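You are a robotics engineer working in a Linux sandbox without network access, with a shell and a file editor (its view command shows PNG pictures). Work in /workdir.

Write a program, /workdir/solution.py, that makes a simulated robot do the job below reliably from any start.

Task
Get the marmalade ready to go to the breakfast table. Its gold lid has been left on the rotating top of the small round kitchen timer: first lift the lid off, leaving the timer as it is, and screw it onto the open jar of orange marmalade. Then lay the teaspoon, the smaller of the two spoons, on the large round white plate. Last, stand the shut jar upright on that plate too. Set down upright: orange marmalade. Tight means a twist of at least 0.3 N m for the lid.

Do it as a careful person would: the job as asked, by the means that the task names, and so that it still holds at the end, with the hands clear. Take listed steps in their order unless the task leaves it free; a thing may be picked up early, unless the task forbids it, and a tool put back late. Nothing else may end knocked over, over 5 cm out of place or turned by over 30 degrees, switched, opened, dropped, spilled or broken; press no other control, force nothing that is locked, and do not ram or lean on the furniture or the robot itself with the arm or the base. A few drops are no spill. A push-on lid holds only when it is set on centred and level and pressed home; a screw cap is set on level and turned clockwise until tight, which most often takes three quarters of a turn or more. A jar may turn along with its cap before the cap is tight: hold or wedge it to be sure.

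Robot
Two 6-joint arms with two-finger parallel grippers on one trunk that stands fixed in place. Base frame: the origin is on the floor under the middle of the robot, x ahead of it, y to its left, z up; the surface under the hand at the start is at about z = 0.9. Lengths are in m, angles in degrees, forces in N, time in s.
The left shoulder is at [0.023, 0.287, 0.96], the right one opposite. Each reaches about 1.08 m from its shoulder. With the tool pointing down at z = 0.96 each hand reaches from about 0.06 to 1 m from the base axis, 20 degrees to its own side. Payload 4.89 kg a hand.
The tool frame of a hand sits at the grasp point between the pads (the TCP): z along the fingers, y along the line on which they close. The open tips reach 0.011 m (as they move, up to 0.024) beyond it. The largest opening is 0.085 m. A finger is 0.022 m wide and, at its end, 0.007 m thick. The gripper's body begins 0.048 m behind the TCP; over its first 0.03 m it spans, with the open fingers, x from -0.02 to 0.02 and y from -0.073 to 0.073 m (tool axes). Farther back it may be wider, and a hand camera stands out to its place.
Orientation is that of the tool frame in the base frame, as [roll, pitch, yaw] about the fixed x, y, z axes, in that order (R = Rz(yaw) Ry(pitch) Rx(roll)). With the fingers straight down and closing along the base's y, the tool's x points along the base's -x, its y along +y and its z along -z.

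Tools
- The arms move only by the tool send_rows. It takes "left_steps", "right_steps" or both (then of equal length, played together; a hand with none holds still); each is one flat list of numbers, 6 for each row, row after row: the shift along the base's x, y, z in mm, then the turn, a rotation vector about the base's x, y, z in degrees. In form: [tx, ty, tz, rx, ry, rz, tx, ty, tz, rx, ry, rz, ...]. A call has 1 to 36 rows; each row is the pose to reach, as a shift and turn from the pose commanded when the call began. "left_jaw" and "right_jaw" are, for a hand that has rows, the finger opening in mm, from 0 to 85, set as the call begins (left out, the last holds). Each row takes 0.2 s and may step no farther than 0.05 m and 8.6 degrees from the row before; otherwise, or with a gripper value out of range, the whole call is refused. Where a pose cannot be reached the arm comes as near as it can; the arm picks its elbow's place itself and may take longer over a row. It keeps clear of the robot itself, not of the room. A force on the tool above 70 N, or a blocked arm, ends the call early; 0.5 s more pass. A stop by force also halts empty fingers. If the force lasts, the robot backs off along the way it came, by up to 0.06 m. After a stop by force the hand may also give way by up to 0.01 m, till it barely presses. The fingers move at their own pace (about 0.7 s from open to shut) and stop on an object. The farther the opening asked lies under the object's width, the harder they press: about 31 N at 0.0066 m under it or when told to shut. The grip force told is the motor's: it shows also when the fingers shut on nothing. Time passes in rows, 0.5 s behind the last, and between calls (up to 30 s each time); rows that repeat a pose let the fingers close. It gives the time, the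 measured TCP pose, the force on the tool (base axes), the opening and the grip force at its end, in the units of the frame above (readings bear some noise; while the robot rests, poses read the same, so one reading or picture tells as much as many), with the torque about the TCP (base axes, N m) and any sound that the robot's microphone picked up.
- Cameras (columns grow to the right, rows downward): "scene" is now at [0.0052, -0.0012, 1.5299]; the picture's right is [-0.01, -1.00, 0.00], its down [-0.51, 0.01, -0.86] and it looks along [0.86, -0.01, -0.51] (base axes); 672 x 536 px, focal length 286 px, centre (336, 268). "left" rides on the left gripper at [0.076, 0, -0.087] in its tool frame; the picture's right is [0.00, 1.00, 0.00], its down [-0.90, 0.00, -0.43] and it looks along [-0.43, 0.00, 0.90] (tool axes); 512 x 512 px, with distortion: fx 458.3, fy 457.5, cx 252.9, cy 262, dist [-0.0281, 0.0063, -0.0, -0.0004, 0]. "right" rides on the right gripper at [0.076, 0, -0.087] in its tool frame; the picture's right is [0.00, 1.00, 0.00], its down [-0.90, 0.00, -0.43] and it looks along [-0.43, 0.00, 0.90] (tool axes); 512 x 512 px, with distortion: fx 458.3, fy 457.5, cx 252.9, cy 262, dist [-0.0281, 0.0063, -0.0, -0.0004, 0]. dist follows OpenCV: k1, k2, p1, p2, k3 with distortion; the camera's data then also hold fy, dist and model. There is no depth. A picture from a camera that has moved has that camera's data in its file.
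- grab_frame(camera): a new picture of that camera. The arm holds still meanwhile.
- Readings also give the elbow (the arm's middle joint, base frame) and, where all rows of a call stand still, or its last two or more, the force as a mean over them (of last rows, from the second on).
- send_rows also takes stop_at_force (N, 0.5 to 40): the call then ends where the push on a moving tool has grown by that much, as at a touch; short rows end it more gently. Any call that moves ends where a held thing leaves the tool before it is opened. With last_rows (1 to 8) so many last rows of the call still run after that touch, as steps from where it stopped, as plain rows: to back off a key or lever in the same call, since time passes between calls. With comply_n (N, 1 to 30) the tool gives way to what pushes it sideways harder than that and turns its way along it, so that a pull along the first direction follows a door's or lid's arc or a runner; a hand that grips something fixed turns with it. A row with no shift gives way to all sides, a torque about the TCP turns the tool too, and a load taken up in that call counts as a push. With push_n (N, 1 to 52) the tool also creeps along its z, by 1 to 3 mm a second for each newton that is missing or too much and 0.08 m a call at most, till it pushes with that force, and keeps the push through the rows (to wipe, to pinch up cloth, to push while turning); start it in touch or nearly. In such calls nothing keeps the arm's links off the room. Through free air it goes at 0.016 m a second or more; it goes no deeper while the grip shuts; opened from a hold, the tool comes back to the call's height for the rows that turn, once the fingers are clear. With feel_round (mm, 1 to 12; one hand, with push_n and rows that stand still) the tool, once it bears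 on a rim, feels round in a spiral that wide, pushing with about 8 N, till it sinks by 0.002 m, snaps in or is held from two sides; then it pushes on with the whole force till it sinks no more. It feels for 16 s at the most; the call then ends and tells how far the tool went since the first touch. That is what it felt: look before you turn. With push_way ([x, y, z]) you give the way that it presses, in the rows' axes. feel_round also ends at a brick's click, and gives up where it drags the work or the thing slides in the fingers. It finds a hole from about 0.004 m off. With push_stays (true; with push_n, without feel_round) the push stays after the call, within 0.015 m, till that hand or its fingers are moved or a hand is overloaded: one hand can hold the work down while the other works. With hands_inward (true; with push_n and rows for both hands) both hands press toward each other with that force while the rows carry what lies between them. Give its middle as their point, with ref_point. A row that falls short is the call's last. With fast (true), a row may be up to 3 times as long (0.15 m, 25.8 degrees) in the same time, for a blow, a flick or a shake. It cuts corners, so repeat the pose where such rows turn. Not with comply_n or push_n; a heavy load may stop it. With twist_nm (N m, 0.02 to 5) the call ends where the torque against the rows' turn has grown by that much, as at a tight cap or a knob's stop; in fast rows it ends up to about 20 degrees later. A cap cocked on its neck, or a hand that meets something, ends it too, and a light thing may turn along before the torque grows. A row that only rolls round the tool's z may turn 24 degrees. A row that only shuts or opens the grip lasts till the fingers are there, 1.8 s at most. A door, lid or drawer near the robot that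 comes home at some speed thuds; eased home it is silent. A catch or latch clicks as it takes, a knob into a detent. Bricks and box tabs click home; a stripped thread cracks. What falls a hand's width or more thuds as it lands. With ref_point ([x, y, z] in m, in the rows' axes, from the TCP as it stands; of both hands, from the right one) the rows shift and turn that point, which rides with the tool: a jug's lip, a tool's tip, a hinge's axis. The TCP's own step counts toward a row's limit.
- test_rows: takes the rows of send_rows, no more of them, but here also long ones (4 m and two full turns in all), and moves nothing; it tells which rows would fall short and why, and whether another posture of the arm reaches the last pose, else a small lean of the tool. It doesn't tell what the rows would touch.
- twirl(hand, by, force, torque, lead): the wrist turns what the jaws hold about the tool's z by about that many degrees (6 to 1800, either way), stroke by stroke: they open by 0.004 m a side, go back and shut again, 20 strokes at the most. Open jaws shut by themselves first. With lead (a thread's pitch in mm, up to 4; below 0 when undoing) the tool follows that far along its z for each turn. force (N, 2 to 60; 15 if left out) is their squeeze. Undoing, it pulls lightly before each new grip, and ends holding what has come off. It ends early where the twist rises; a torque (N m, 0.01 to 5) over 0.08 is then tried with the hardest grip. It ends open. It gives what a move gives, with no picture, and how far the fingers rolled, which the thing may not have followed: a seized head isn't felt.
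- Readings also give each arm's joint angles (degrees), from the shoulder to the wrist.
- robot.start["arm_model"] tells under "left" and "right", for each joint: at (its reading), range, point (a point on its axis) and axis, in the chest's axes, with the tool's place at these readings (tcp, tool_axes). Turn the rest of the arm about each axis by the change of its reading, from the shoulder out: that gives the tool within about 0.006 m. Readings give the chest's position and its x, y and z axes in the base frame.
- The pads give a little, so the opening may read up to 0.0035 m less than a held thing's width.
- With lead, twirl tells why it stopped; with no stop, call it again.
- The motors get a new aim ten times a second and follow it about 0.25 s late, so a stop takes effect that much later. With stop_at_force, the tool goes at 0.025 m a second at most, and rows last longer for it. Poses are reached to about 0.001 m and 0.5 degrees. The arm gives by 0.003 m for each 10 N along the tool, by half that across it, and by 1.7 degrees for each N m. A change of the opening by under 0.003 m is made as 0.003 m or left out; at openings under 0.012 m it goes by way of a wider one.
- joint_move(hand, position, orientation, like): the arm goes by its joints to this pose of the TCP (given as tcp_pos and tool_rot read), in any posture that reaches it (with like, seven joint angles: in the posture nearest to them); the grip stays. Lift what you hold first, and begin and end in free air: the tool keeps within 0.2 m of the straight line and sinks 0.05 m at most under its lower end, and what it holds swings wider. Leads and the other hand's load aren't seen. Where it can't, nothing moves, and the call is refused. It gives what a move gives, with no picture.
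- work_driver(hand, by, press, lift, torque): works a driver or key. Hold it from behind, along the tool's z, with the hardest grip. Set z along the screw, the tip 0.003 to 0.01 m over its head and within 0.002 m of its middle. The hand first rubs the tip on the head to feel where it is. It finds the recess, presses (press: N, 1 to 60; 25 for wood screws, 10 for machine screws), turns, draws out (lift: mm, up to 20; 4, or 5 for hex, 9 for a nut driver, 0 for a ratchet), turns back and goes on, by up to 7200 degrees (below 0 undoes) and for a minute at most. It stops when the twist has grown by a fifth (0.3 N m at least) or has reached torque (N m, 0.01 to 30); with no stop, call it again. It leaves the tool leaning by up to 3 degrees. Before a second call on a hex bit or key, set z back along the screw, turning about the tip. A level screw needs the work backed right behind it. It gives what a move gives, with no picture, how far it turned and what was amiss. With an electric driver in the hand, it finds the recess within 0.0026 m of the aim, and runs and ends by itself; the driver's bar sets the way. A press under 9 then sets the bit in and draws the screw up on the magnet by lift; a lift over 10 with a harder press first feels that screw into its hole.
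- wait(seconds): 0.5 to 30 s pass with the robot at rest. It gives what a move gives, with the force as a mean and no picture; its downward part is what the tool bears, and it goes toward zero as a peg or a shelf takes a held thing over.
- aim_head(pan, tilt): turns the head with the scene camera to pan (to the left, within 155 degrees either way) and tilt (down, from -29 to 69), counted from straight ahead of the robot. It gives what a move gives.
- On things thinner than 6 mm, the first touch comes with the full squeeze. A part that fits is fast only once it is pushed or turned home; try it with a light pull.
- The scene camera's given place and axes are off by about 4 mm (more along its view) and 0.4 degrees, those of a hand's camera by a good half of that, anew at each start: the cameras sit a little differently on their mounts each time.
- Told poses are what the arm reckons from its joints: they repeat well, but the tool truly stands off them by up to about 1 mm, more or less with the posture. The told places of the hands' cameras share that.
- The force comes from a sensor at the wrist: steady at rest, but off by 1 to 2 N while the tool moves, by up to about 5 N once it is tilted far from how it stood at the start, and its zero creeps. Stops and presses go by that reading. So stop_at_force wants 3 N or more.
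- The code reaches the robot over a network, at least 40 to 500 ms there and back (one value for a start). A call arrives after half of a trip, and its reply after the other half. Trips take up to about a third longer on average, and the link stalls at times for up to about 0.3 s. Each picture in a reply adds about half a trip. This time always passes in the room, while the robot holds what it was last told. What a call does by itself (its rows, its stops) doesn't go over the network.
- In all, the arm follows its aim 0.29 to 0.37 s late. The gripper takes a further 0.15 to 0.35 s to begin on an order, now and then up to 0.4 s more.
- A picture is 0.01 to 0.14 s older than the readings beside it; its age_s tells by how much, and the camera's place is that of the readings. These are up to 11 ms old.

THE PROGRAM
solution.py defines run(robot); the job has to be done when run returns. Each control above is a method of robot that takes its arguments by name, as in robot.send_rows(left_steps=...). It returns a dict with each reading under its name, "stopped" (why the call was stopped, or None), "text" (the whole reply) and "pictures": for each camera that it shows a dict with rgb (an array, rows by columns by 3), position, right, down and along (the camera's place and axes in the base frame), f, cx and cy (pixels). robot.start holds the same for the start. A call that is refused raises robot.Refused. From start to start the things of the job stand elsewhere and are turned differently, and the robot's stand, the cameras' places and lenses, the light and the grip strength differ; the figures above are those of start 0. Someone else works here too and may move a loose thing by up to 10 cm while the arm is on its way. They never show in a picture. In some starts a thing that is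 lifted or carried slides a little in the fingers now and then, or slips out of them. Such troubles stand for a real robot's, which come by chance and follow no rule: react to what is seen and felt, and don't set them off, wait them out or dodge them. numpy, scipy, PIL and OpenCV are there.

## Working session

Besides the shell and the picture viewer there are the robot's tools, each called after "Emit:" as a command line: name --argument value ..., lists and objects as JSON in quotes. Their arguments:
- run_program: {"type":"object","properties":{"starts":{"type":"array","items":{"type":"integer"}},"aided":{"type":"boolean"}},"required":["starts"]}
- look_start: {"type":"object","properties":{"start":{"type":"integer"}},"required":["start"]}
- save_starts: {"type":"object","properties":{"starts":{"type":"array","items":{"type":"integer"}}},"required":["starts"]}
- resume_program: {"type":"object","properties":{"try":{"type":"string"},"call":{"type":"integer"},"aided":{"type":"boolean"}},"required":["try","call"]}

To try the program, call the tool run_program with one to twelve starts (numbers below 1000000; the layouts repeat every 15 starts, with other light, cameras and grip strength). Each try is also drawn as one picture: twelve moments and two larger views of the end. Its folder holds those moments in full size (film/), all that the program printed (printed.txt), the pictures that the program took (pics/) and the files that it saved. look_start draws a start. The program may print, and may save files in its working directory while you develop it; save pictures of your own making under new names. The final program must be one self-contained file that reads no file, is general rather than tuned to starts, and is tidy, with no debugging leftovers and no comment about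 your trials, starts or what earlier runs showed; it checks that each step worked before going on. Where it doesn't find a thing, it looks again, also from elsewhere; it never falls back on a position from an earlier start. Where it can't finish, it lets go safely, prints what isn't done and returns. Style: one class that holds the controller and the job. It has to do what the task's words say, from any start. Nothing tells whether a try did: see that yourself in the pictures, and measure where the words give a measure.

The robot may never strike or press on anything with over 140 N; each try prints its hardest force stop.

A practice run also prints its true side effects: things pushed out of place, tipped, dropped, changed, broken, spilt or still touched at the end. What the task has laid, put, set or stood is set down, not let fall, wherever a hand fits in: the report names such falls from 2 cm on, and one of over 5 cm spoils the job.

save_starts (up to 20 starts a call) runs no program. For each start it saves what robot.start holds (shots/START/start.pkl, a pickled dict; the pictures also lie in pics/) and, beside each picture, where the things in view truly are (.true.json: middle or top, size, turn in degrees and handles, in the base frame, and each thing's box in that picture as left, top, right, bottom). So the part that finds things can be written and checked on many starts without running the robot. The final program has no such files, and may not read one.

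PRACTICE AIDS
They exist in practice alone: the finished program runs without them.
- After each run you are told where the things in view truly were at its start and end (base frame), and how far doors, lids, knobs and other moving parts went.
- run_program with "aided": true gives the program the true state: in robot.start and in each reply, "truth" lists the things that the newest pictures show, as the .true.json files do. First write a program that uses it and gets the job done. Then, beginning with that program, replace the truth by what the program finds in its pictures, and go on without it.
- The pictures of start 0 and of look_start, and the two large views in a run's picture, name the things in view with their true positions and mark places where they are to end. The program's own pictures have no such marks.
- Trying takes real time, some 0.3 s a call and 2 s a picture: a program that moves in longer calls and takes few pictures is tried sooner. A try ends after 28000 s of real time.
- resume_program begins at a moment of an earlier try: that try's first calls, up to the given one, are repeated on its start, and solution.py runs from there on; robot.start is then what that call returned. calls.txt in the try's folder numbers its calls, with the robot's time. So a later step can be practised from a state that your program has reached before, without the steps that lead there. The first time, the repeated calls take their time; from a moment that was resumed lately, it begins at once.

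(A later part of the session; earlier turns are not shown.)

View /workdir/dev/rim.png

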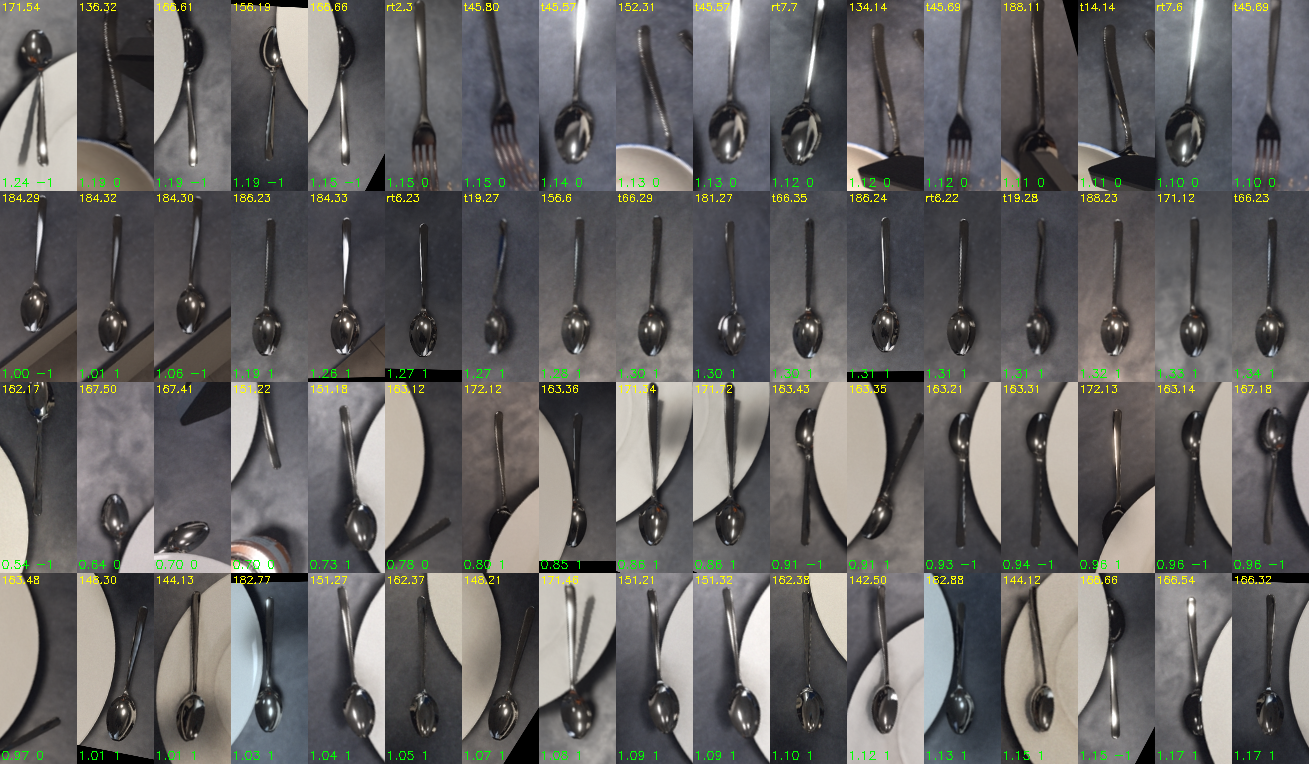

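```bash
cd /workdir && sed -n 1,420p job.py
```

```text
"""Screw the lid onto the marmalade jar, then put the teaspoon and the jar on the plate."""
from functools import partial
from itertools import product

import cv2
import numpy as np
from scipy import ndimage, optimize
from scipy.spatial.transform import Rotation

# Lengths are in metres, angles in degrees.
COUNTER = 0.9
JAR_RADIUS, OPEN_HEIGHT, SHUT_HEIGHT = 0.036, 0.103, 0.1065
GRIP_DEPTH, MASS_DEPTH = 0.034, 0.058  # under the shut jar's top: where it is gripped, and its centre of mass
LID_RADIUS, LID_HEIGHT = 0.0304, 0.014
PLATE_RADIUS, PLATE_HEIGHT, WELL_RADIUS, WELL_FLOOR = 0.134, 0.025, 0.073, 0.006
SPOON_LENGTH, SPOON_LEVEL = 0.14, COUNTER + 0.009
TIGHT = 0.5  # N m, well over the twist that is asked for

ARM_BASE = {"left": np.array([0.06, 0.42]), "right": np.array([0.06, -0.42])}
HAND_CAMERA = np.array([0.076, 0.0, -0.087])
SIGHT = np.array([-0.31, 0.0, 0.95])  # a line of sight that passes clear of the fingers
CLEAR = COUNTER + 0.16  # a hand at this height passes over the things of the job
CARRY = PLATE_HEIGHT + 0.013  # how far the jar is lifted
WORK_AREA = np.array([0.7, 0.0])  # the middle of the counter that the arms reach
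SWEEP = [np.array([x, y]) for y in (0.0, -0.2, 0.2, -0.4, 0.4) for x in (0.55, 0.77)]
CROSSING = 0.22  # how far a hand may look into the other hand's half
TRIES = 10
UP = np.array([0.0, 0.0, 1.0])


# ---------------------------------------------------------------- geometry

def unit(angle):
    return np.stack([np.cos(np.radians(angle)), np.sin(np.radians(angle))], -1)


def bearing(vector):
    return float(np.degrees(np.arctan2(vector[1], vector[0])))


def wrap(angle):
    return (angle + 180) % 360 - 180


def apart(a, b):
    """The level distance between two points."""
    return float(np.linalg.norm(a[:2] - b[:2]))


def at(xy, z):
    xy = np.asarray(xy, float)
    return np.concatenate([xy, np.full(xy.shape[:-1] + (1,), z)], -1)


def grid(span, step):
    ticks = np.arange(-round(span / step), round(span / step) + 1) * step
    return np.stack(np.meshgrid(ticks, ticks, indexing="ij"), -1)


def nearest_on(start, end, point):
    """The point of a segment that is nearest to the given one."""
    way = end - start
    return start + way * np.clip((point - start) @ way / (way @ way + 1e-12), 0, 1)


def route(start, end, obstacle, berth):
    """Level waypoints from start to end that give an obstacle a berth."""
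    gap = nearest_on(start, end, obstacle) - obstacle
    if np.linalg.norm(gap) >= min(berth, apart(start, obstacle), apart(end, obstacle)) - 0.002:
        return [end]
    return [obstacle + 1.2 * berth * unit(bearing(gap)), end]


def turn(vector):
    return Rotation.from_rotvec(vector, degrees=True).as_matrix()


def downward(yaw, lean=0.0, toward=0.0):
    """The tool pointing down, turned by yaw, with its fingers leaning toward a bearing."""
    return turn(lean * at(unit(toward - 90), 0)) @ turn(yaw * UP) @ np.diag([-1.0, 1.0, -1.0])


def yaw_of(rotation):
    return wrap(bearing(rotation[:, 1]) - 90)


def arm_pan(hand, position, rotation):
    """The bearing of the plane in which the arm bends at this pose."""
    wrist = (position - 0.242 * rotation[:, 2])[:2] - ARM_BASE[hand]
    offset = np.degrees(np.arcsin(min(0.133 / np.linalg.norm(wrist), 1)))
    return bearing(wrist) + np.sign(ARM_BASE[hand][1]) * offset


def reaches(hand, position, rotation):
    outward = at(unit(arm_pan(hand, position, rotation)), 0)
    link = np.cross(rotation[:, 2], np.cross(UP, outward))
    wrist = position - 0.242 * rotation[:, 2] - 0.1 * link / np.linalg.norm(link)
    span = wrist - at(ARM_BASE[hand], 0.96)
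    return np.hypot(span @ outward, span[2]) < 0.8


def steepest_pose(hand, point, yaw, offset=(0.0, 0.0, 0.0)):
    """The least leaning pose within reach that has the point at this offset in the tool frame."""
    for lean in range(0, 46, 2):
        rotation = downward(yaw, lean, bearing(point[:2] - ARM_BASE[hand]))
        position = point - rotation @ offset
        if reaches(hand, position, rotation):
            break
    return position, rotation


def approach(position, rotation):
    """The places from which the hand comes to a pose along its fingers: high above, then close behind."""
    behind = position - 0.09 * rotation[:, 2]
    return at(behind[:2], CLEAR + 0.03), behind


def handy(position, rotation):
    """Whether the left hand can come to this pose at the jar and leave it, clear of the counter."""
    above, _ = approach(position, rotation)
    return (rotation[2, 2] < -0.45 and abs(rotation[2, 1]) < 0.4
            and (position + rotation @ HAND_CAMERA)[2] > COUNTER + 0.065
            and abs(yaw_of(rotation) - arm_pan("left", position, rotation)) < 160
            and reaches("left", position, rotation) and reaches("left", above, rotation))


def righting_plans(top, axis, place):
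    """Ways to take the jar across its body and set it down at a place: (merit, grip pose, last pose).

    Standing it up is best; next best is to lay it with its lid toward the arm, ready to be stood up.
    A lying jar is taken at its centre of mass, or it would swivel in the fingers.
    """
    tilt = Rotation.align_vectors([axis], [UP])[0].as_matrix()
    if axis[2] > 0.7:
        depth, slants = GRIP_DEPTH, (40, 50, 25, -40)
    else:
        depth, slants = MASS_DEPTH, (-60, -75, 90, -90, 105, -105, 120, -120)
    wanted = at(unit(bearing(ARM_BASE["left"] - place)), 5)
    endings = [(tilt.T, at(place, COUNTER + SHUT_HEIGHT - depth)),
               (np.eye(3), at(place, COUNTER + JAR_RADIUS))]
    for slant, yaw in product(slants, range(0, 360, 10)):
        rotation = tilt @ downward(yaw, slant, yaw)
        grip = top - depth * axis - 0.006 * rotation[:, 2]
        if not handy(grip, rotation):
            continue
        effort = abs(rotation[2, 1]) + abs(abs(slant) - 40) / 200 + abs(yaw_of(rotation)) / 1000
        for (righted, end), spin in product(endings, range(-135, 136, 45)):
            change = turn(spin * UP) @ righted
            if handy(end, change @ rotation):
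                merit = wanted @ change @ axis - effort - abs(spin) / 500
                yield merit, (grip, rotation), (end, change @ rotation)


# ---------------------------------------------------------------- pictures

def project(pic, points):
    """The columns and rows at which the picture shows these points."""
    axes = np.float32([pic["right"], pic["down"], pic["along"]])
    x, y, depth = np.moveaxis(np.float32(points - pic["position"]) @ axes.T, -1, 0)
    x, y = x / np.maximum(depth, 1e-3), y / np.maximum(depth, 1e-3)
    k1, k2, p1, p2, k3 = np.float32(pic.get("dist", np.zeros(5)))
    r = np.minimum(x * x + y * y, 2)
    column = pic["cx"] + pic["f"] * (x * k + 2 * p1 * x * y + p2 * (r + 2 * x * x))
    row = pic["cy"] + pic.get("fy", pic["f"]) * (y * k + 2 * p2 * x * y + p1 * (r + 2 * y * y))
    return np.float32(np.stack([column, row], -1))


def sample(pic, image, points):
    """The image's values where the picture shows these points; NaN outside of it."""
    return cv2.remap(image, project(pic, points), None, cv2.INTER_LINEAR, borderValue=np.nan)


def on_level(pic, point, z):
    """Where the line of sight through a point meets a level."""
    ray = point - pic["position"]
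    return pic["position"] + ray * (z - pic["position"][2]) / ray[..., 2:]


def blur(image, sigma=0.8):
    return cv2.GaussianBlur(np.float32(image), (0, 0), sigma)


def goldness(pic):
    r, g, b = cv2.split(blur(pic["rgb"]))
    return np.clip(np.minimum(g - b, 2.2 * g - 1.1 * r - 0.6 * b) / (r + g + b + 40), -0.08, 0.16)


def orangeness(pic):
    r, g, b = cv2.split(blur(pic["rgb"]))
    return np.minimum(1.2 * (g - b), r - g) / (r + g + b + 40)


def whiteness(pic):
    return np.log(blur(pic["rgb"]).min(2) + 15)


def peaks(scores, spacing, count):
    tops = np.argwhere(scores == ndimage.maximum_filter(scores, spacing))
    return [tuple(top) for top in tops[np.argsort(-scores[tuple(tops.T)])[:count]]]


def find_discs(pic, image, radius, z, middle=WORK_AREA, span=0.5, count=3):
    """The level discs that stand out most in the image, best first."""
    step = min(radius / 8, 0.005)
    places = middle + grid(span + 1.5 * radius, step)
    flat = np.nan_to_num(sample(pic, image - np.median(image), at(places, z)))
    ring = np.linalg.norm(grid(1.45 * radius, step), axis=-1) / radius
    disc, around = ring < 0.95, (ring > 1.1) & (ring < 1.45)
    scores = cv2.filter2D(flat, -1, np.float32(disc / disc.sum() - around / around.sum()))
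    scores[np.abs(places - middle).max(-1) > span] = -np.inf
    return [places[top] for top in peaks(scores, 13, count)]


def fit_arcs(pic, arcs, guess, span, fine=0.0002, depth=0.008):
    """Fit level arcs round a common axis, from coarse to fine; gives the centre and a score.

    An arc is (image, radius, height over the centre, first angle, last angle). The image is
    higher inside the arc than outside, and angle 0 points away from the camera.
    """
    centre, step, depths = guess, span / 12, 3
    while True:
        step = max(step, fine)
        ray = centre - pic["position"]
        shifts = np.unique(np.linspace(-depth, depth, depths))[:, None] * ray / ray[2]
        tries = (centre + at(grid(span, step), 0).reshape(-1, 1, 3) + shifts).reshape(-1, 1, 3)
        gap = max(step, 1.4 * (ray @ ray) / abs(ray[2]) / pic["f"])
        steps = []
        for image, radius, height, first, last in arcs:
            ways = unit(bearing(ray) + np.arange(first, last + 1, 4))
            inside = sample(pic, image, tries + at((radius - gap) * ways, height))
            outside = sample(pic, image, tries + at((radius + gap) * ways, height))
            steps.append(np.nan_to_num(np.tanh(inside - outside)))
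        scores = np.hstack(steps).mean(1)
        centre = tries[scores.argmax(), 0]
        if step <= fine:
            return centre, float(scores.max())
        span, step, depth, depths = 2.5 * step, step / 2.5, 0.7 * depth, 9


def fit_mouth(pic, guess):
    """The middle of the open jar's mouth near the guess, or None."""
    rgb = blur(pic["rgb"])
    red, log = np.log(rgb[..., 0] + 15) / 0.6, np.log(rgb + 20)
    edges = np.sqrt((cv2.Sobel(log, -1, 1, 0) ** 2 + cv2.Sobel(log, -1, 0, 1) ** 2).sum(2))
    edges = np.minimum(blur(edges, 1.0), 1.2) / 0.6
    arcs = [(red, 0.0247, -0.0005, 112, 248), (red, 0.0247, -0.0205, -60, 60),
            (edges, 0.0275, -0.001, -76, 76)]
    centre, score = fit_arcs(pic, arcs, guess, 0.018)
    return centre if score > 0.35 else None


def fit_lid(pic, guess, levels=None):
    """The middle of the lid's top near the guess, or None. Levels are other heights to try."""
    gold = goldness(pic) / 0.1
    arcs = [(gold, LID_RADIUS - 0.0009, -0.002, -92, 92), (gold, LID_RADIUS, -LID_HEIGHT, 116, 244)]
    guesses = [guess] if levels is None else [on_level(pic, guess, z) for z in levels]
    centre, score = max((fit_arcs(pic, arcs, g, 0.018) for g in guesses), key=lambda fit: fit[1])
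    return centre if score > 0.28 else None


def fit_jar(pics, near, span):
    """Fit the shut jar, upright or not, to its gold and orange; gives its top, its axis and a score."""
    lid_rings = [(0.0288, 0.001), (0.0298, LID_HEIGHT)]  # radius, depth under the top
    filling_rings = [(0.025, LID_HEIGHT), (0.032, 0.03), (0.032, 0.102)]
    parts = [np.vstack([at(radius * unit(np.arange(0, 360, 15)), -depth) for radius, depth in rings])
             for rings in (lid_rings, filling_rings)]
    evidence = [(np.clip((goldness(pic) - 0.06) / 0.04, -1, 1),
                 np.clip((orangeness(pic) - np.maximum(goldness(pic), 0) - 0.05) / 0.04, -0.1, 1))
                for pic in pics]

    def tilted(lean):
        angle = 1500 * np.linalg.norm(lean)
        return turn(at(unit(bearing(lean)), 0) * (90 if angle > 55 else angle))

    def misfit(pose):
        top, tilt, score = pose[:3], tilted(pose[3:]), 0
        for pic, images in zip(pics, evidence):
            canvas = np.zeros(images[0].shape, np.uint8)
            for index in (0, 1) if (top - pic["position"]) @ tilt[:, 2] > 0 else (1, 0):
                outline = cv2.convexHull(project(pic, top + parts[index] @ tilt.T))
                cv2.fillConvexPoly(canvas, np.int32(16 * outline), index + 1, shift=4)
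            score += images[0][canvas == 1].sum() + images[1][canvas == 2].sum()
        return -score / len(pics) / 5000

    def refine(pose, size=0.01):
        options = {"initial_simplex": pose + size * np.eye(6, 5), "xatol": 3e-4, "fatol": 1}
        return optimize.minimize(misfit, pose, method="Nelder-Mead", options=options).x

    places = at(near + grid(span + SHUT_HEIGHT, 0.003), COUNTER + 0.07)
    golden = np.nan_to_num(sample(pics[0], blur(np.maximum(evidence[0][0], 0), 16), places))
    guesses = []
    for lid, lean in product(peaks(golden, 15, 3), grid(0.05, 0.01).reshape(-1, 2)):
        axis = tilted(lean)[:, 2]
        height = COUNTER + 0.1 * axis[2] + JAR_RADIUS * np.hypot(*axis[:2]) + 0.005
        guesses.append(np.append(on_level(pics[0], places[lid], height) + 0.006 * axis, lean))
    best = refine(min(map(refine, sorted(guesses, key=misfit)[:4]), key=misfit), -0.005)
    return best[:3], tilted(best[3:])[:, 2], -misfit(best)


def jar_slid(before, after):
    """Whether the foot of the held jar has shifted by over 5 mm between two of the hand's pictures."""
    foot = orangeness(before)[60:260, 170:350]
    column, row = cv2.minMaxLoc(cv2.matchTemplate(orangeness(after), foot, cv2.TM_CCOEFF_NORMED))[3]
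    return np.hypot(column - 170, row - 60) > 15


def spot_jar(pic, near, span):
    top, _, score = fit_jar([pic], near, span)
    return top if score > 0.5 else None


def spot_mouth(pic, near, span):
    place = find_discs(pic, orangeness(pic), JAR_RADIUS, COUNTER + 0.055, near, span)[0]
    top = fit_mouth(pic, at(place, COUNTER + OPEN_HEIGHT))
    return None if top is None else on_level(pic, top, COUNTER + OPEN_HEIGHT)


def spot_lid(pic, near, span):
    place = find_discs(pic, goldness(pic), LID_RADIUS, COUNTER + 0.07, near, span)[0]
    return fit_lid(pic, at(place, COUNTER + 0.07), COUNTER + np.arange(LID_HEIGHT, 0.135, 0.019))


def spot_plate(pic, near, span):
    white, level = whiteness(pic), COUNTER + PLATE_HEIGHT
    fits = [fit_arcs(pic, [(white, PLATE_RADIUS, 0, 0, 359)], at(place, level), 0.05, 0.0008, 0)
            for place in [near] + find_discs(pic, white, PLATE_RADIUS, level, near, span)]
    centre, score = max(fits, key=lambda fit: fit[1])
    return centre[:2] if score > 0.18 else None


def spoon_masks(step, slack, slant):
    """The handle and the bowl of a spoon that points to the last row, each as a list of masks.

    The masks come in pairs, a part and its surroundings, and the end comes first.
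    The slant of the view bends the spoon's image sideways.
    """
    cut = round(0.062 / step)
    u, v = np.moveaxis(grid(0.088, step)[:, cut:-cut], -1, 0)
    v = v - slant * np.interp(u, [-0.07, -0.04, 0.02, 0.045], [-0.007, -0.006, 0.004, 0.002])
    off_bowl = (np.hypot((u - 0.046) / 0.023, v / 0.0145) - 1) * 0.017
    off_handle = np.maximum(abs(v) - np.interp(u, [-0.068, 0.02], [0.0042, 0.0025]), abs(u + 0.02) - 0.048)
    gap = np.minimum(off_bowl, off_handle) - slack
    inside, around = np.clip(0.5 - gap / slack, 0, 1), (gap > slack) & (gap < slack + 0.007)
    handle = [inside * (u < -0.048), (u < -0.07 - 2 * slack) & (abs(v) < 0.006)]
    bowl = [inside * (u > 0.05), around & (u > 0.069)]
    for side in (v > 0, v < 0):
        bowl += [inside * (side & (u > 0.024)), around & side & (u > 0.024)]
        for middle in (-0.053, -0.023, 0.007):
            zone = abs(u - middle) < 0.015
            handle += [inside * zone, around & side & zone]
    return [[np.float32(mask / mask.sum()) for mask in masks] for masks in (handle, bowl)]


def contrasts(slopes, masks):
    """How much more texture each part has than its surroundings, at every shift of the masks.

    Texture is the mean size of the slopes less the size of their mean, so a mere step has none.
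    """
    fields = np.nan_to_num(np.linalg.norm(slopes, axis=0), nan=0.17), *np.nan_to_num(slopes)
    halved = [cv2.resize(np.float32(f), None, fx=0.5, fy=0.5, interpolation=cv2.INTER_AREA) for f in fields]
    size, *mean = np.array([[cv2.matchTemplate(f, mask, cv2.TM_CCORR) for mask in masks] for f in halved])
    texture = size - np.linalg.norm(mean, axis=0) + 0.03
    return np.log(texture[::2] / texture[1::2])


def match_spoon(pic, middle, span, step, headings, plate):
    """Matches (score, middle, heading of the bowl) of the teaspoon's shape, best first.

    Every part of a shiny spoon stands out, and unlike larger cutlery it ends where the masks end.
    The plate's rim is left out.
    """
    ray = at(middle, SPOON_LEVEL) - pic["position"]
    pixel = np.linalg.norm(ray) / pic["f"]
    image = blur(np.log(pic["rgb"].mean(2) + 20), max(0.7, 0.4 * step / pixel))
    slack = max(0.0015, step, pixel)
    counts = 2 * (np.array(spoon_masks(step, slack, 0)[0][0].shape) + 2 * round(span / step))
    ticks = [(np.arange(count) - (count - 1) / 2) * step / 2 for count in counts]
    offsets = np.stack(np.meshgrid(*ticks, indexing="ij"), -1)
    matches = []
    for heading in headings:
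        axes = unit(np.array([heading, heading + 90]))
        places = at(middle + offsets @ axes, SPOON_LEVEL)
        from_plate = np.linalg.norm(on_level(pic, places, COUNTER + PLATE_HEIGHT)[..., :2] - plate, axis=-1)
        gain = 4 * max(pixel, 0.001) / step * (abs(from_plate - PLATE_RADIUS) > 0.005)
        slopes = np.clip(gain * np.gradient(sample(pic, image, places)), -0.35, 0.35)
        handle_masks, bowl_masks = spoon_masks(step, slack, ray[:2] @ axes[1] / abs(ray[2]))
        handle, bowl = contrasts(slopes[1:], handle_masks), contrasts(slopes, bowl_masks)
        ranked = np.sort(np.vstack([handle, bowl]), 0)
        scores = (ranked.mean(0) + ranked[:2].mean(0) + (handle[0] + bowl[0]) / 2) / 3
        matches += [(float(scores[top]), middle + grid(span, step)[top] @ axes, float(heading))
                    for top in peaks(scores, 15, 2)]
    return sorted(matches, key=lambda match: -match[0])


def find_spoons(pic, middle, span, plate, count):
    """The best matches of the teaspoon's shape at different places, best first."""
    found = []
    for _, place, heading in match_spoon(pic, middle, span, 0.003, range(0, 360, 5), plate):
        if len(found) < count and all(apart(place, match[1]) > 0.05 for match in found):
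            found.append(match_spoon(pic, place, 0.008, 0.0012, heading + np.arange(-4, 5), plate)[0])
    return sorted(found, key=lambda match: -match[0])


def spot_spoon(pic, near, span, plate):
    """The teaspoon's middle and the heading of its bowl, as (x, y, heading), or None."""
    score, middle, heading = find_spoons(pic, near, span, plate, 3)[0]
    return np.append(middle, heading) if score > 1.15 else None


def spoon_ends(spoon):
    half = SPOON_LENGTH / 2 * unit(spoon[2])
    return spoon[:2] - half, spoon[:2] + half


# ---------------------------------------------------------------- the controller and the job

class MarmaladeJob:
    def __init__(self, robot):
        self.robot = robot
```

```bash
cd /workdir && sed -n 420,760p job.py
```

```text
        self.robot = robot
        self.now = dict(robot.start)
        self.aim = {hand: self.pose(hand) for hand in ARM_BASE}
        self.camera_shift = {hand: np.zeros(3) for hand in ARM_BASE}
        self.held = {}  # hand: (thing, least width of a good grip, opening that lets it go)
        self.last_seen = {}
        self.timer = self.mouth = self.plate = self.plate_from_head = self.spoon = None
        self.lid_turn = 0.0
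        self.blocked_grips = 0
        self.jar_set_down = False

    def run(self):
        steps = [("the lid is not screwed onto the jar", self.shut_jar),
                 ("the teaspoon is not on the plate", self.lay_spoon),
                 ("the jar is not standing on the plate beside the teaspoon", self.stand_jar)]
        try:
            self.now.update(self.robot.aim_head(pan=0, tilt=42))
            while steps:
                steps[0][1]()
                steps.pop(0)
            print("Done: the jar is shut tight and stands on the plate beside the teaspoon.")
        except (RuntimeError, self.robot.Refused) as trouble:
            print(f"Not done: {'; '.join(text for text, _ in steps)} ({trouble}).")
        for hand in ARM_BASE:
            self.let_go(hand)
        for hand in ARM_BASE:
            self.park(hand)

    # Moving

    def pose(self, hand):
        rotation = Rotation.from_euler("xyz", self.now[f"{hand}_tool_rot"], degrees=True)
        return np.array(self.now[f"{hand}_tcp_pos"]), rotation.as_matrix()

    def send(self, hand, rows, jaw=None, **options):
        """Play rows; tells whether they were stopped or fell short."""
        if jaw is not None:
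            options[f"{hand}_jaw"] = jaw
        self.now.update(self.robot.send_rows(**{f"{hand}_steps": np.ravel(rows).tolist()}, **options))
        position, rotation = self.aim[hand]
        self.aim[hand] = position + rows[-1][:3] / 1000, turn(rows[-1][3:]) @ rotation
        halted = bool(self.now["stopped"]) or "short by" in self.now["text"]
        if halted or "push_n" in options:
            self.aim[hand] = self.pose(hand)
        return halted

    def move(self, hand, position, rotation=None, jaw=None, step=0.03, **options):
        """Go straight to a pose, turning the way that the wrist allows; tells whether it was halted."""
        start, first = self.aim[hand]
        joints = self.now[f"{hand}_joint angles"]
        wound = np.sign(ARM_BASE[hand][1]) * (joints[6] - joints[0])
        yaw = wound + wrap(yaw_of(first) - wound)
        spin = 0.0 if rotation is None else yaw_of(rotation) - yaw
        tilt = turn(-yaw * UP) @ first
        swing = np.zeros(3)
        if rotation is not None:
            swing = Rotation.from_matrix(turn(-(yaw + spin) * UP) @ rotation @ tilt.T).as_rotvec(degrees=True)
        sweep = abs(spin) + np.linalg.norm(swing)
        count = int(np.ceil(max(1, np.linalg.norm(position - start) / step, sweep / 8)))
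        way = [(start + (position - start) * t, turn((yaw + spin * t) * UP) @ turn(swing * t) @ tilt)
               for t in np.minimum(np.arange(1, count + 3) / count, 1)]
        batch = 36 if sweep < 170 else 21
        for index in range(0, len(way), batch):
            here, facing = self.aim[hand]
            rows = [np.append(1000 * (p - here), Rotation.from_matrix(r @ facing.T).as_rotvec(degrees=True))
                    for p, r in way[index:index + batch]]
            if self.send(hand, rows, jaw, **options):
                return True
        return False

    def travel(self, hand, position, rotation, jaw=85):
        """Move through free air, by way of the parking place if the straight way is out of reach."""
        if self.move(hand, position, rotation, jaw) and not self.now["stopped"]:
            self.park(hand)
            self.move(hand, position, rotation, jaw)

    def creep(self, hand, position, rotation=None, force=5):
        """Move slowly, and stop at a touch."""
        return self.move(hand, position, rotation, step=0.005, stop_at_force=force)

    def lower(self, hand, z, force):
        """Go down gently, as far as this height at most; tells whether something was touched."""
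        return self.move(hand, at(self.aim[hand][0][:2], z), step=0.002, stop_at_force=force)

    def park(self, hand):
        position = np.array([0.42, 0.48 * np.sign(ARM_BASE[hand][1]), COUNTER + 0.25])
        if np.linalg.norm(position - self.aim[hand][0]) > 0.005:
            self.move(hand, position, downward(0), jaw=85)

    def grip(self, hand, thing, least, most, jaw=0):
        """Shut the fingers; tells whether they found something between these widths."""
        self.held[hand] = thing, least, min(85, round(1000 * self.now[f"{hand}_grip_width"]))
        self.send(hand, [np.zeros(6)], jaw)
        return least < self.now[f"{hand}_grip_width"] < most

    def holds(self, hand):
        return hand in self.held and self.now[f"{hand}_grip_width"] > self.held[hand][1]

    def release(self, hand):
        thing, _, opening = self.held.pop(hand)
        self.last_seen[thing] = self.pose(hand)[0][:2]
        self.send(hand, [np.zeros(6)], opening)

    def let_go(self, hand):
        """Set down whatever the hand still holds, and draw the hand clear."""
        if self.holds(hand):
            self.lower(hand, COUNTER + 0.015, 7 if self.held[hand][0] == "jar" else 4)
        if hand in self.held:
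            self.release(hand)
        position, rotation = self.aim[hand]
        if position[2] < CLEAR - 0.002:
            self.move(hand, position - 0.075 * rotation[:, 2], step=0.015)
        if self.aim[hand][0][2] < CLEAR - 0.002:
            self.move(hand, *steepest_pose(hand, at(self.aim[hand][0][:2], CLEAR), yaw_of(rotation)))

    def persist(self, step, hand, trouble):
        """Repeat a step, which looks afresh each time, until it reports that its goal holds."""
        for _ in range(TRIES):
            if step():
                return
            self.let_go(hand)
            self.park(hand)
        raise RuntimeError(trouble)

    # Looking

    def snap(self, camera):
        self.now.update(self.robot.grab_frame(camera=camera))
        pic = dict(self.now["pictures"][camera])
        pic["position"] = np.array(pic["position"], float)
        if camera in ARM_BASE:
            pic["position"] += self.pose(camera)[1] @ self.camera_shift[camera]
        return pic

    def overview(self):
        """A picture from the head, with the free hands out of the way."""
        for hand in ARM_BASE:
            if hand not in self.held:
                self.park(hand)
        return self.snap("scene")

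    def look(self, hand, place, side):
        """A hand's picture of the counter round a place, with the hand turned to a side."""
        own = np.sign(ARM_BASE[hand][1])
        place = np.array([place[0], own * max(own * place[1], -CROSSING)])
        yaw = bearing(place - ARM_BASE[hand]) + side
        self.travel(hand, *steepest_pose(hand, at(place, COUNTER), yaw, HAND_CAMERA + 0.39 * SIGHT))
        return self.snap(hand)

    def search(self, hand, thing, spot, suggest=None):
        """Look where the thing was last, where the head suggests, then all over the counter."""
        def places():
            if thing in self.last_seen:
                yield self.last_seen[thing]
            for place in suggest(self.overview()) if suggest else []:
                if np.all(abs(place - WORK_AREA) < (0.31, 0.5)):
                    yield place
            yield from (place for place in SWEEP if np.sign(ARM_BASE[hand][1]) * place[1] > -CROSSING)

        for side in (0, 60, -60):
            for place in places():
                found = spot(self.look(hand, place, side), place, 0.14)
                if found is not None and apart(found, place) > 0.06:  # make sure from straight ahead
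                    found = spot(self.look(hand, found[:2], side), found[:2], 0.04)
                if found is not None:
                    self.last_seen[thing] = found[:2]
                    return found
        raise RuntimeError(f"the {thing} was not found")

    def find_lid(self):
        return self.search("left", "lid", spot_lid,
                           lambda pic: find_discs(pic, goldness(pic), LID_RADIUS, COUNTER + 0.08))

    def find_spoon(self, hand):
        def suggest(pic):
            return [middle for _, middle, _ in find_spoons(pic, WORK_AREA, 0.36, self.plate, 5)]
        self.spoon = self.search(hand, "teaspoon", partial(spot_spoon, plate=self.plate), suggest)

    def find_plate(self, hand):
        """Measure the plate with a hand's camera, and note where the head sees it at that time."""
        for _ in range(TRIES):
            self.plate_from_head = spot_plate(self.overview(), WORK_AREA, 0.4)
            if self.plate_from_head is not None:
                self.last_seen["plate"] = self.plate_from_head
            self.plate = self.search(hand, "plate", spot_plate)
            if not self.plate_moved():
                return

    def plate_moved(self):
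        """Whether the head, looking past the arm, sees the plate elsewhere; if so, follow it."""
        before = self.plate_from_head
        seen = None if before is None else spot_plate(self.snap("scene"), before, 0.14)
        if seen is None or apart(seen, before) < 0.011:
            return False
        self.plate_from_head, self.plate = seen, self.plate + seen - before
        return True

    def pinpoint(self, fit, top, calibrate=False):
        """Measure a round top from three sides; None if the views disagree.

        The views give its height as well or, where that is known, the camera's offset on its mount.
        """
        terms, marks = [], []
        for yaw in (-90, 0, 90):
            height = max(0.075, CLEAR - 0.015 - top[2])
            self.move("left", *steepest_pose("left", top, yaw, [0, 0, height]), jaw=85)
            pic = self.snap("left")
            found = fit(pic, top)
            if found is None:
                return None
            ray = found - pic["position"]
            terms.append(np.c_[np.eye(2), -(self.pose("left")[1][:2, :2] if calibrate else ray[:2] / ray[2])])
            marks.append(on_level(pic, found, top[2])[:2])
        terms, marks = np.vstack(terms), np.hstack(marks)
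        x, y, *rest = solution = np.linalg.lstsq(terms, marks, rcond=None)[0]
        if abs(terms @ solution - marks).max() > 0.002:
            return None
        if not calibrate:
            return np.array([x, y, top[2] + rest[0]])
        if np.linalg.norm(rest) > 0.01:
            return None
        self.camera_shift["left"][:2] += rest
        return np.array([x, y, top[2]])

    def still_there(self, fit, top, tolerance=0.004):
        """Whether the left hand's camera sees a round top where it was."""
        pic = self.snap("left")
        found = fit(pic, top)
        return found is not None and apart(on_level(pic, found, top[2]), top) < tolerance

    # The lid

    def shut_jar(self):
        self.persist(self.hold_jar, "right", "the jar could not be held")
        self.persist(lambda: self.set_lid_on() and self.tighten_lid(), "left", "the lid would not go on")
        self.let_go("left")
        self.release("right")
        self.let_go("right")

    def hold_jar(self):
        """Take the open jar low on its body with the right hand, while the left camera watches."""
        mouth = self.search("left", "jar", spot_mouth,
                            lambda pic: find_discs(pic, orangeness(pic), JAR_RADIUS, COUNTER + 0.06))
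        mouth = self.pinpoint(fit_mouth, mouth, calibrate=True)
        if mouth is None:
            return False
        self.move("left", *steepest_pose("left", mouth, 0, [0, 0, 0.09]))
        # The hand comes in square to the plane of its arm, which keeps the forearm off the counter.
        grip, heading = at(mouth[:2], COUNTER + 0.038), 90.0
        for _ in range(8):
            rotation = downward(heading - 180, 77, heading)
            heading += (arm_pan("right", grip, rotation) + 91 - heading) / 2
        grip -= 0.001 * rotation[:, 2]
        before = grip - 0.075 * rotation[:, 2]
        self.move("right", at(before[:2], CLEAR), rotation, jaw=85)
        if self.creep("right", before) or not self.still_there(fit_mouth, mouth):
            return False
        if self.creep("right", grip) or not self.still_there(fit_mouth, mouth):
            return False
        if not self.grip("right", "jar", 0.067, 0.076):
            return False
        self.mouth = self.pinpoint(fit_mouth, mouth)
        if self.mouth is None:
            return False
        self.mouth[2] = COUNTER + OPEN_HEIGHT
        return True

    def set_lid_on(self):
        """Lift the lid straight off whatever it lies on, and leave it loose on the jar's neck."""
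        lid = self.pinpoint(fit_lid, self.find_lid())
        if lid is None:
            return False
        if self.timer is None or 0.04 < lid[2] - COUNTER < 0.09:
            self.timer = lid[:2]
        grip = lid + 0.009 * UP  # the fingertips end above the lid's lower edge, clear of the timer
        self.move("left", grip + 0.03 * UP, downward(90), jaw=76)
        if self.creep("left", grip, force=4) or not self.still_there(fit_lid, lid):
            return False
        if not self.grip("left", "lid", 0.056, 0.065):
            return False
        above = self.mouth + 0.036 * UP
        if self.creep("left", at(grip[:2], above[2]), force=8):
            self.release("left")
            return apart(lid, self.mouth) < 0.003  # the thread holds it already
        if self.move("left", above, step=0.015) or not self.holds("left"):
            return False
        self.seat_lid()
        self.release("left")
        self.let_go("left")
        lid = self.pinpoint(fit_lid, self.mouth + 0.0065 * UP)
        return lid is not None and apart(lid, self.mouth) < 0.003 and lid[2] < self.mouth[2] + 0.0105

    def seat_lid(self):
        """Lower the held lid onto the neck. Where it lands on the rim, centre it by eye, then by feel."""
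        for corrections_left in range(4, -1, -1):
            self.lower("left", self.mouth[2] + 0.008, 5)
            position = self.pose("left")[0]
            if not corrections_left or not self.holds("left") or position[2] < self.mouth[2] + 0.02:
                return
            pic = self.snap("left")
            lid = fit_lid(pic, position - 0.009 * UP)
            if lid is None or lid[2] < self.mouth[2] + 0.01 and apart(lid, self.mouth) < 0.003:
                return
            miss = on_level(pic, lid, self.mouth[2] + LID_HEIGHT)[:2] - self.mouth[:2]
            if np.linalg.norm(miss) < 0.002:
                self.send("left", [np.zeros(6)] * 2, push_n=8, feel_round=4)
                self.move("left", self.aim["left"][0] + 0.004 * UP)
            else:
                self.move("left", position + at(-miss, 0.012), step=0.005)

    def tighten_lid(self):
        """Turn the lid clockwise under a light push, in strokes as long as the wrist allows."""
        for _ in range(3):
            self.move("left", at(self.mouth[:2], CLEAR), downward(0), jaw=76)
            self.roll(168 - self.now["left_joint angles"][6])
            if self.creep("left", self.mouth + 0.015 * UP):
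                return False
            zero = self.now["left_moment"][2]
            if not self.grip("left", "lid", 0.056, 0.065):
                return False
            twist = 0.0
            while twist < TIGHT and self.now["left_joint angles"][6] > -158 and self.holds("left"):
                angle = 15 if twist < 0.15 else 4
                if self.roll(-angle, push_n=6):
                    break
                self.lid_turn += angle
                twist = self.now["left_moment"][2] - zero
            cocked = twist >= TIGHT and self.lid_turn < 90
            if cocked:
                self.roll(self.lid_turn)
                self.lid_turn = 0.0
            self.release("left")
            if twist >= TIGHT:
                return not cocked
            self.let_go("left")
        return False

    def roll(self, angle, **options):
        """Turn the left hand about the vertical."""
        shares = np.linspace(0, 1, 2 + int(abs(angle) / 8))[1:]
        return self.send("left", [np.append(np.zeros(3), angle * share * UP) for share in shares], **options)
```

```bash
cd /workdir && sed -n 760,1100p job.py
```

```text
        return self.send("left", [np.append(np.zeros(3), angle * share * UP) for share in shares], **options)

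    # The teaspoon

    def lay_spoon(self):
        self.persist(self.spoon_step, "right", "the teaspoon could not be laid down")

    def spoon_step(self):
        """Check whether the teaspoon lies well on the plate; if not, take it there."""
        self.find_plate("right")
        self.find_spoon("right")
        if self.spoon_on_plate() and self.jar_room(self.jar_spot()) > 0.005:
            return True
        if self.pick_spoon():
            self.carry_spoon()
        return False

    def spoon_on_plate(self):
        return all(apart(end, self.plate) < PLATE_RADIUS - 0.02 for end in spoon_ends(self.spoon))

    def clear_yaws(self, point):
        """The yaws along the teaspoon at which the right hand, at this point, is clear of the jar."""
        def room(yaw):
            x, y, _ = at(self.last_seen["jar"] - point, 0) @ downward(yaw)
            return np.hypot(max(abs(x - 0.03) - 0.075, 0), max(abs(y) - 0.067, 0)) - JAR_RADIUS
        yaws = sorted((wrap(self.spoon[2]), wrap(self.spoon[2] + 180)), key=abs)
        return [yaw for yaw in yaws if yaw > -140 and room(yaw) > 0.004]

    def spoon_grip(self):
        """A point on the handle and a yaw, or None; another each time that something was in the way."""
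        points = [self.spoon[:2] + along * unit(self.spoon[2]) for along in (-0.008, 0.01, -0.028)]
        grips = [(point, yaw) for point in points for yaw in self.clear_yaws(point)]
        return grips[self.blocked_grips % len(grips)] if grips else None

    def pick_spoon(self):
        """Measure the teaspoon from close above, then pinch its handle just clear of the counter."""
        if self.spoon_grip() is None:
            self.move_jar_aside(self.spoon[:2])
            return False
        point, yaw = self.spoon_grip()
        hover = steepest_pose("right", at(point, SPOON_LEVEL), yaw, [0, 0, CLEAR - SPOON_LEVEL])
        if self.creep("right", *hover, force=6):
            self.blocked_grips += 1
            return False
        self.spoon = spot_spoon(self.snap("right"), self.spoon[:2], 0.02, self.plate)
        if self.spoon is None or self.spoon_grip() is None:
            return False
        point, yaw = self.spoon_grip()
        finger = min(apart(point + side * unit(yaw + 90), self.plate) for side in (-0.025, 0.025))
        if finger < PLATE_RADIUS + 0.008 and apart(point, self.plate) > PLATE_RADIUS - 0.004:
            self.slide_spoon_out()
            return False
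        self.move("right", *steepest_pose("right", at(point, CLEAR), yaw), jaw=30)
        if not self.creep("right", at(point, COUNTER + 0.036), force=4):
            self.lower("right", COUNTER + 0.014, 4)
        self.move("right", self.aim["right"][0] + 0.0015 * UP)
        headings = self.spoon[2] + np.arange(-8, 9, 2)
        if match_spoon(self.snap("right"), self.spoon[:2], 0.012, 0.0012, headings, self.plate)[0][0] < 0.2:
            self.blocked_grips += self.pose("right")[0][2] > COUNTER + 0.036
            return False
        if not self.grip("right", "teaspoon", 0.003, 0.013):
            self.blocked_grips += 1
            return False
        return True

    def slide_spoon_out(self):
        """Slide the teaspoon away from the plate's rim, with the fingertips on its outer end."""
        outward = unit(bearing(self.spoon[:2] - self.plate))
        ends = [self.spoon[:2] + along * unit(self.spoon[2]) + 0.002 * outward for along in (-0.056, 0.048)]
        point = max(ends, key=lambda end: apart(end, self.plate))
        goal = point + 0.035 * outward
        if not self.clear_yaws(goal):
            self.move_jar_aside(goal)
            return
        self.move("right", *steepest_pose("right", at(point, CLEAR), self.clear_yaws(goal)[0]), jaw=0)
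        on_rim = self.creep("right", at(point, COUNTER + 0.04), force=4)
        if not on_rim and self.lower("right", COUNTER + 0.014, 4):
            self.move("right", at(goal, self.aim["right"][0][2]), step=0.004, push_n=3)

    def carry_spoon(self):
        """Carry the teaspoon low, and lay it along the side of the plate's well."""
        start, rotation = self.aim["right"]
        yaw, height = yaw_of(rotation), COUNTER + 0.066
        side = bearing(ARM_BASE["right"] - self.plate) + 20
        new_yaw = min((wrap(side + 90), wrap(side - 90)), key=lambda y: abs(y - yaw) + 360 * (abs(y) > 145))
        offset = 0.046 * unit(side) + (start[:2] - self.spoon[:2]) @ unit(yaw) * unit(new_yaw)
        gap = nearest_on(*spoon_ends(self.spoon), self.plate) - self.plate
        overlap = PLATE_RADIUS + 0.02 - np.linalg.norm(gap)
        if overlap > 0 and apart(start, self.plate) > PLATE_RADIUS:  # draw it out from under the rim first
            start = start + at(overlap * unit(bearing(gap)), 0.002)
            self.creep("right", start)
        if self.move("right", at(start[:2], height), step=0.015):
            return
        if self.carry("right", route(start[:2], self.plate + offset, self.last_seen["jar"], 0.12)[:-1]):
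            self.set_on_plate("right", offset, lambda xy: steepest_pose("right", at(xy, height), new_yaw), 3)

    def carry(self, hand, way):
        """Carry the load level through waypoints; tells whether it got there."""
        for point in way:
            if not self.holds(hand) or self.creep(hand, at(point, self.aim[hand][0][2]), force=6):
                return False
        return self.holds(hand)

    def set_on_plate(self, hand, offset, pose_over, force):
        """Set the load down on the plate, following the plate if it is moved; tells whether it did."""
        for _ in range(TRIES):
            if not self.holds(hand) or self.creep(hand, *pose_over(self.plate + offset), force=6):
                return False
            if self.plate_moved():
                continue
            over = self.aim[hand][0]
            if not self.holds(hand) or not self.lower(hand, over[2] - 0.045, force):
                return False
            if not self.plate_moved():
                held = self.holds(hand)
                self.release(hand)
                return held
            self.move(hand, over, step=0.01)
        return False

    # The jar

    def stand_jar(self):
        self.persist(self.jar_step, "left", "the jar could not be stood on the plate")

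    def jar_room(self, place):
        """The room to spare between the jar at a place, the teaspoon and the edge of the plate's well."""
        from_spoon = apart(nearest_on(*spoon_ends(self.spoon), place), place) - 0.015
        return min(from_spoon, WELL_RADIUS + 0.006 - apart(place, self.plate)) - JAR_RADIUS

    def jar_spot(self):
        """The roomiest place for the jar on the plate."""
        return max(self.plate + grid(0.036, 0.002).reshape(-1, 2), key=self.jar_room)

    def find_jar(self):
        """The shut jar's top and axis, measured from three sides."""
        self.park("right")
        top = self.search("left", "jar", spot_jar,
                          lambda pic: find_discs(pic, orangeness(pic), JAR_RADIUS, COUNTER + 0.06))
        pics = [self.look("left", top[:2], side) for side in (0, -70, 70)]
        top, axis, _ = fit_jar(pics, top[:2], 0.06)
        level = COUNTER + SHUT_HEIGHT + (WELL_FLOOR if apart(top, self.plate) < WELL_RADIUS else 0)
        flat = axis[2] > 0.95 and (self.jar_set_down or not self.near_plate(top))
        lid = fit_lid(pics[0], top) if flat else None
        return (top, axis) if lid is None else (on_level(pics[0], lid, level), UP)

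    def near_plate(self, point):
        return apart(point, self.plate) < PLATE_RADIUS + 0.016

    def jar_step(self):
        """Check whether the jar was set down well beside the teaspoon; if not, take it there."""
        self.find_plate("left")
        top, axis = self.find_jar()
        set_down, self.jar_set_down = self.jar_set_down, False
        if axis[2] < 0.95 or self.near_plate(top) and not set_down:
            self.bring_jar_back(top, axis)
            return False
        self.find_spoon("left")
        if self.near_plate(top):
            return self.spoon_on_plate() and self.jar_room(top[:2]) > -0.006
        if not self.spoon_on_plate():
            self.lay_spoon()
            return False
        self.jar_set_down = self.carry_jar(top)
        return False

    def carry_jar(self, top):
        """Carry the jar low onto the plate, making sure before the rim that it has not slid down."""
        spot = self.jar_spot()
        way = [top[:2]] + route(top[:2], spot, self.timer, 0.085)[:-1]
        brink = spot + min(apart(way[-1], spot), 0.215) * unit(bearing(way[-1] - spot))
        heading = bearing(spot - top[:2])
        if not self.pick_jar(top, heading):
            return False
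        gripped = self.snap("left")
        if not self.lift_jar(CARRY) or not self.carry("left", way[1:] + [brink]):
            return False
        if jar_slid(gripped, self.snap("left")):
            return False
        offset, height = spot - self.plate, self.aim["left"][0][2]
        return self.set_on_plate("left", offset, lambda xy: self.jar_pose(at(xy, height), heading), 7)

    @staticmethod
    def jar_pose(position, heading):
        """The left hand leans far, for reach, and faces the way that it carries if it can.

        With the fingers at both sides of that way, a jar that slips is left standing behind.
        """
        outward = bearing(position[:2] - ARM_BASE["left"])
        for share in np.linspace(1, 0, 6):
            yaw = outward + share * np.clip(wrap(heading - outward), -55, 55)
            if reaches("left", position, downward(yaw, 40, yaw)):
                break
        return position, downward(yaw, 40, yaw)

    def pick_jar(self, top, heading):
        """Take the standing jar by its body, from above and behind."""
        grip, rotation = self.jar_pose(top - GRIP_DEPTH * UP, heading)
        grip = grip - 0.005 * at(rotation[:2, 2], 0)
        self.travel("left", grip + 0.1 * UP, rotation)
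        return self.still_there(fit_lid, top, 0.008) and self.take_jar(grip)

    def lift_jar(self, height):
        return not self.move("left", self.aim["left"][0] + height * UP, step=0.005) and self.holds("left")

    def take_jar(self, grip):
        """Ease the fingers round the jar and shut them, only to the lid's width, lest they snatch at it."""
        self.creep("left", grip, force=4)
        return self.pose("left")[0][2] < grip[2] + 0.006 and self.grip("left", "jar", 0.067, 0.076, jaw=61)

    def move_jar_aside(self, point):
        """Make room for the right hand at a point by standing the jar on a free spot near by."""
        top, _ = self.find_jar()

        def merit(spot):
            passing = apart(nearest_on(top[:2], spot, self.timer), self.timer)
            rooms = (apart(spot, point) - 0.125, passing - 0.085, apart(spot, self.plate) - 0.19,
                     spot[0] - top[0] + 0.02)
            return min(*rooms, 0.015) - 0.05 * apart(spot, top)
        spot = max(top[:2] + grid(0.12, 0.01).reshape(-1, 2), key=merit)
        if self.pick_jar(top, bearing(top[:2] - ARM_BASE["left"])) and self.lift_jar(0.012):
            self.creep("left", at(spot, self.aim["left"][0][2]), force=6)
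        self.let_go("left")

    def bring_jar_back(self, top, axis):
        """Take the jar from wherever it has ended up, in any attitude, back to the counter where it stood."""
        away = self.mouth[:2] - self.plate
        place = self.plate + max(np.linalg.norm(away), PLATE_RADIUS + 0.08) * unit(bearing(away))
        plans = list(righting_plans(top, axis, place))
        if not plans:
            raise RuntimeError("the jar lies out of reach")
        _, (grip, rotation), (end, last_rotation) = max(plans, key=lambda plan: plan[0])
        above, behind = approach(grip, rotation)
        self.travel("left", above, rotation)
        if self.creep("left", behind, rotation) or not self.take_jar(grip):
            return
        bottom = top[2] - SHUT_HEIGHT * axis[2] - JAR_RADIUS * np.hypot(*axis[:2])
        if (self.lift_jar(max(COUNTER + CARRY - bottom, 0.015))
                and self.carry("left", route(grip[:2], place, self.timer, 0.12))):
            self.move("left", end + CARRY * UP, last_rotation, step=0.003)


def run(robot):
    MarmaladeJob(robot).run()
```

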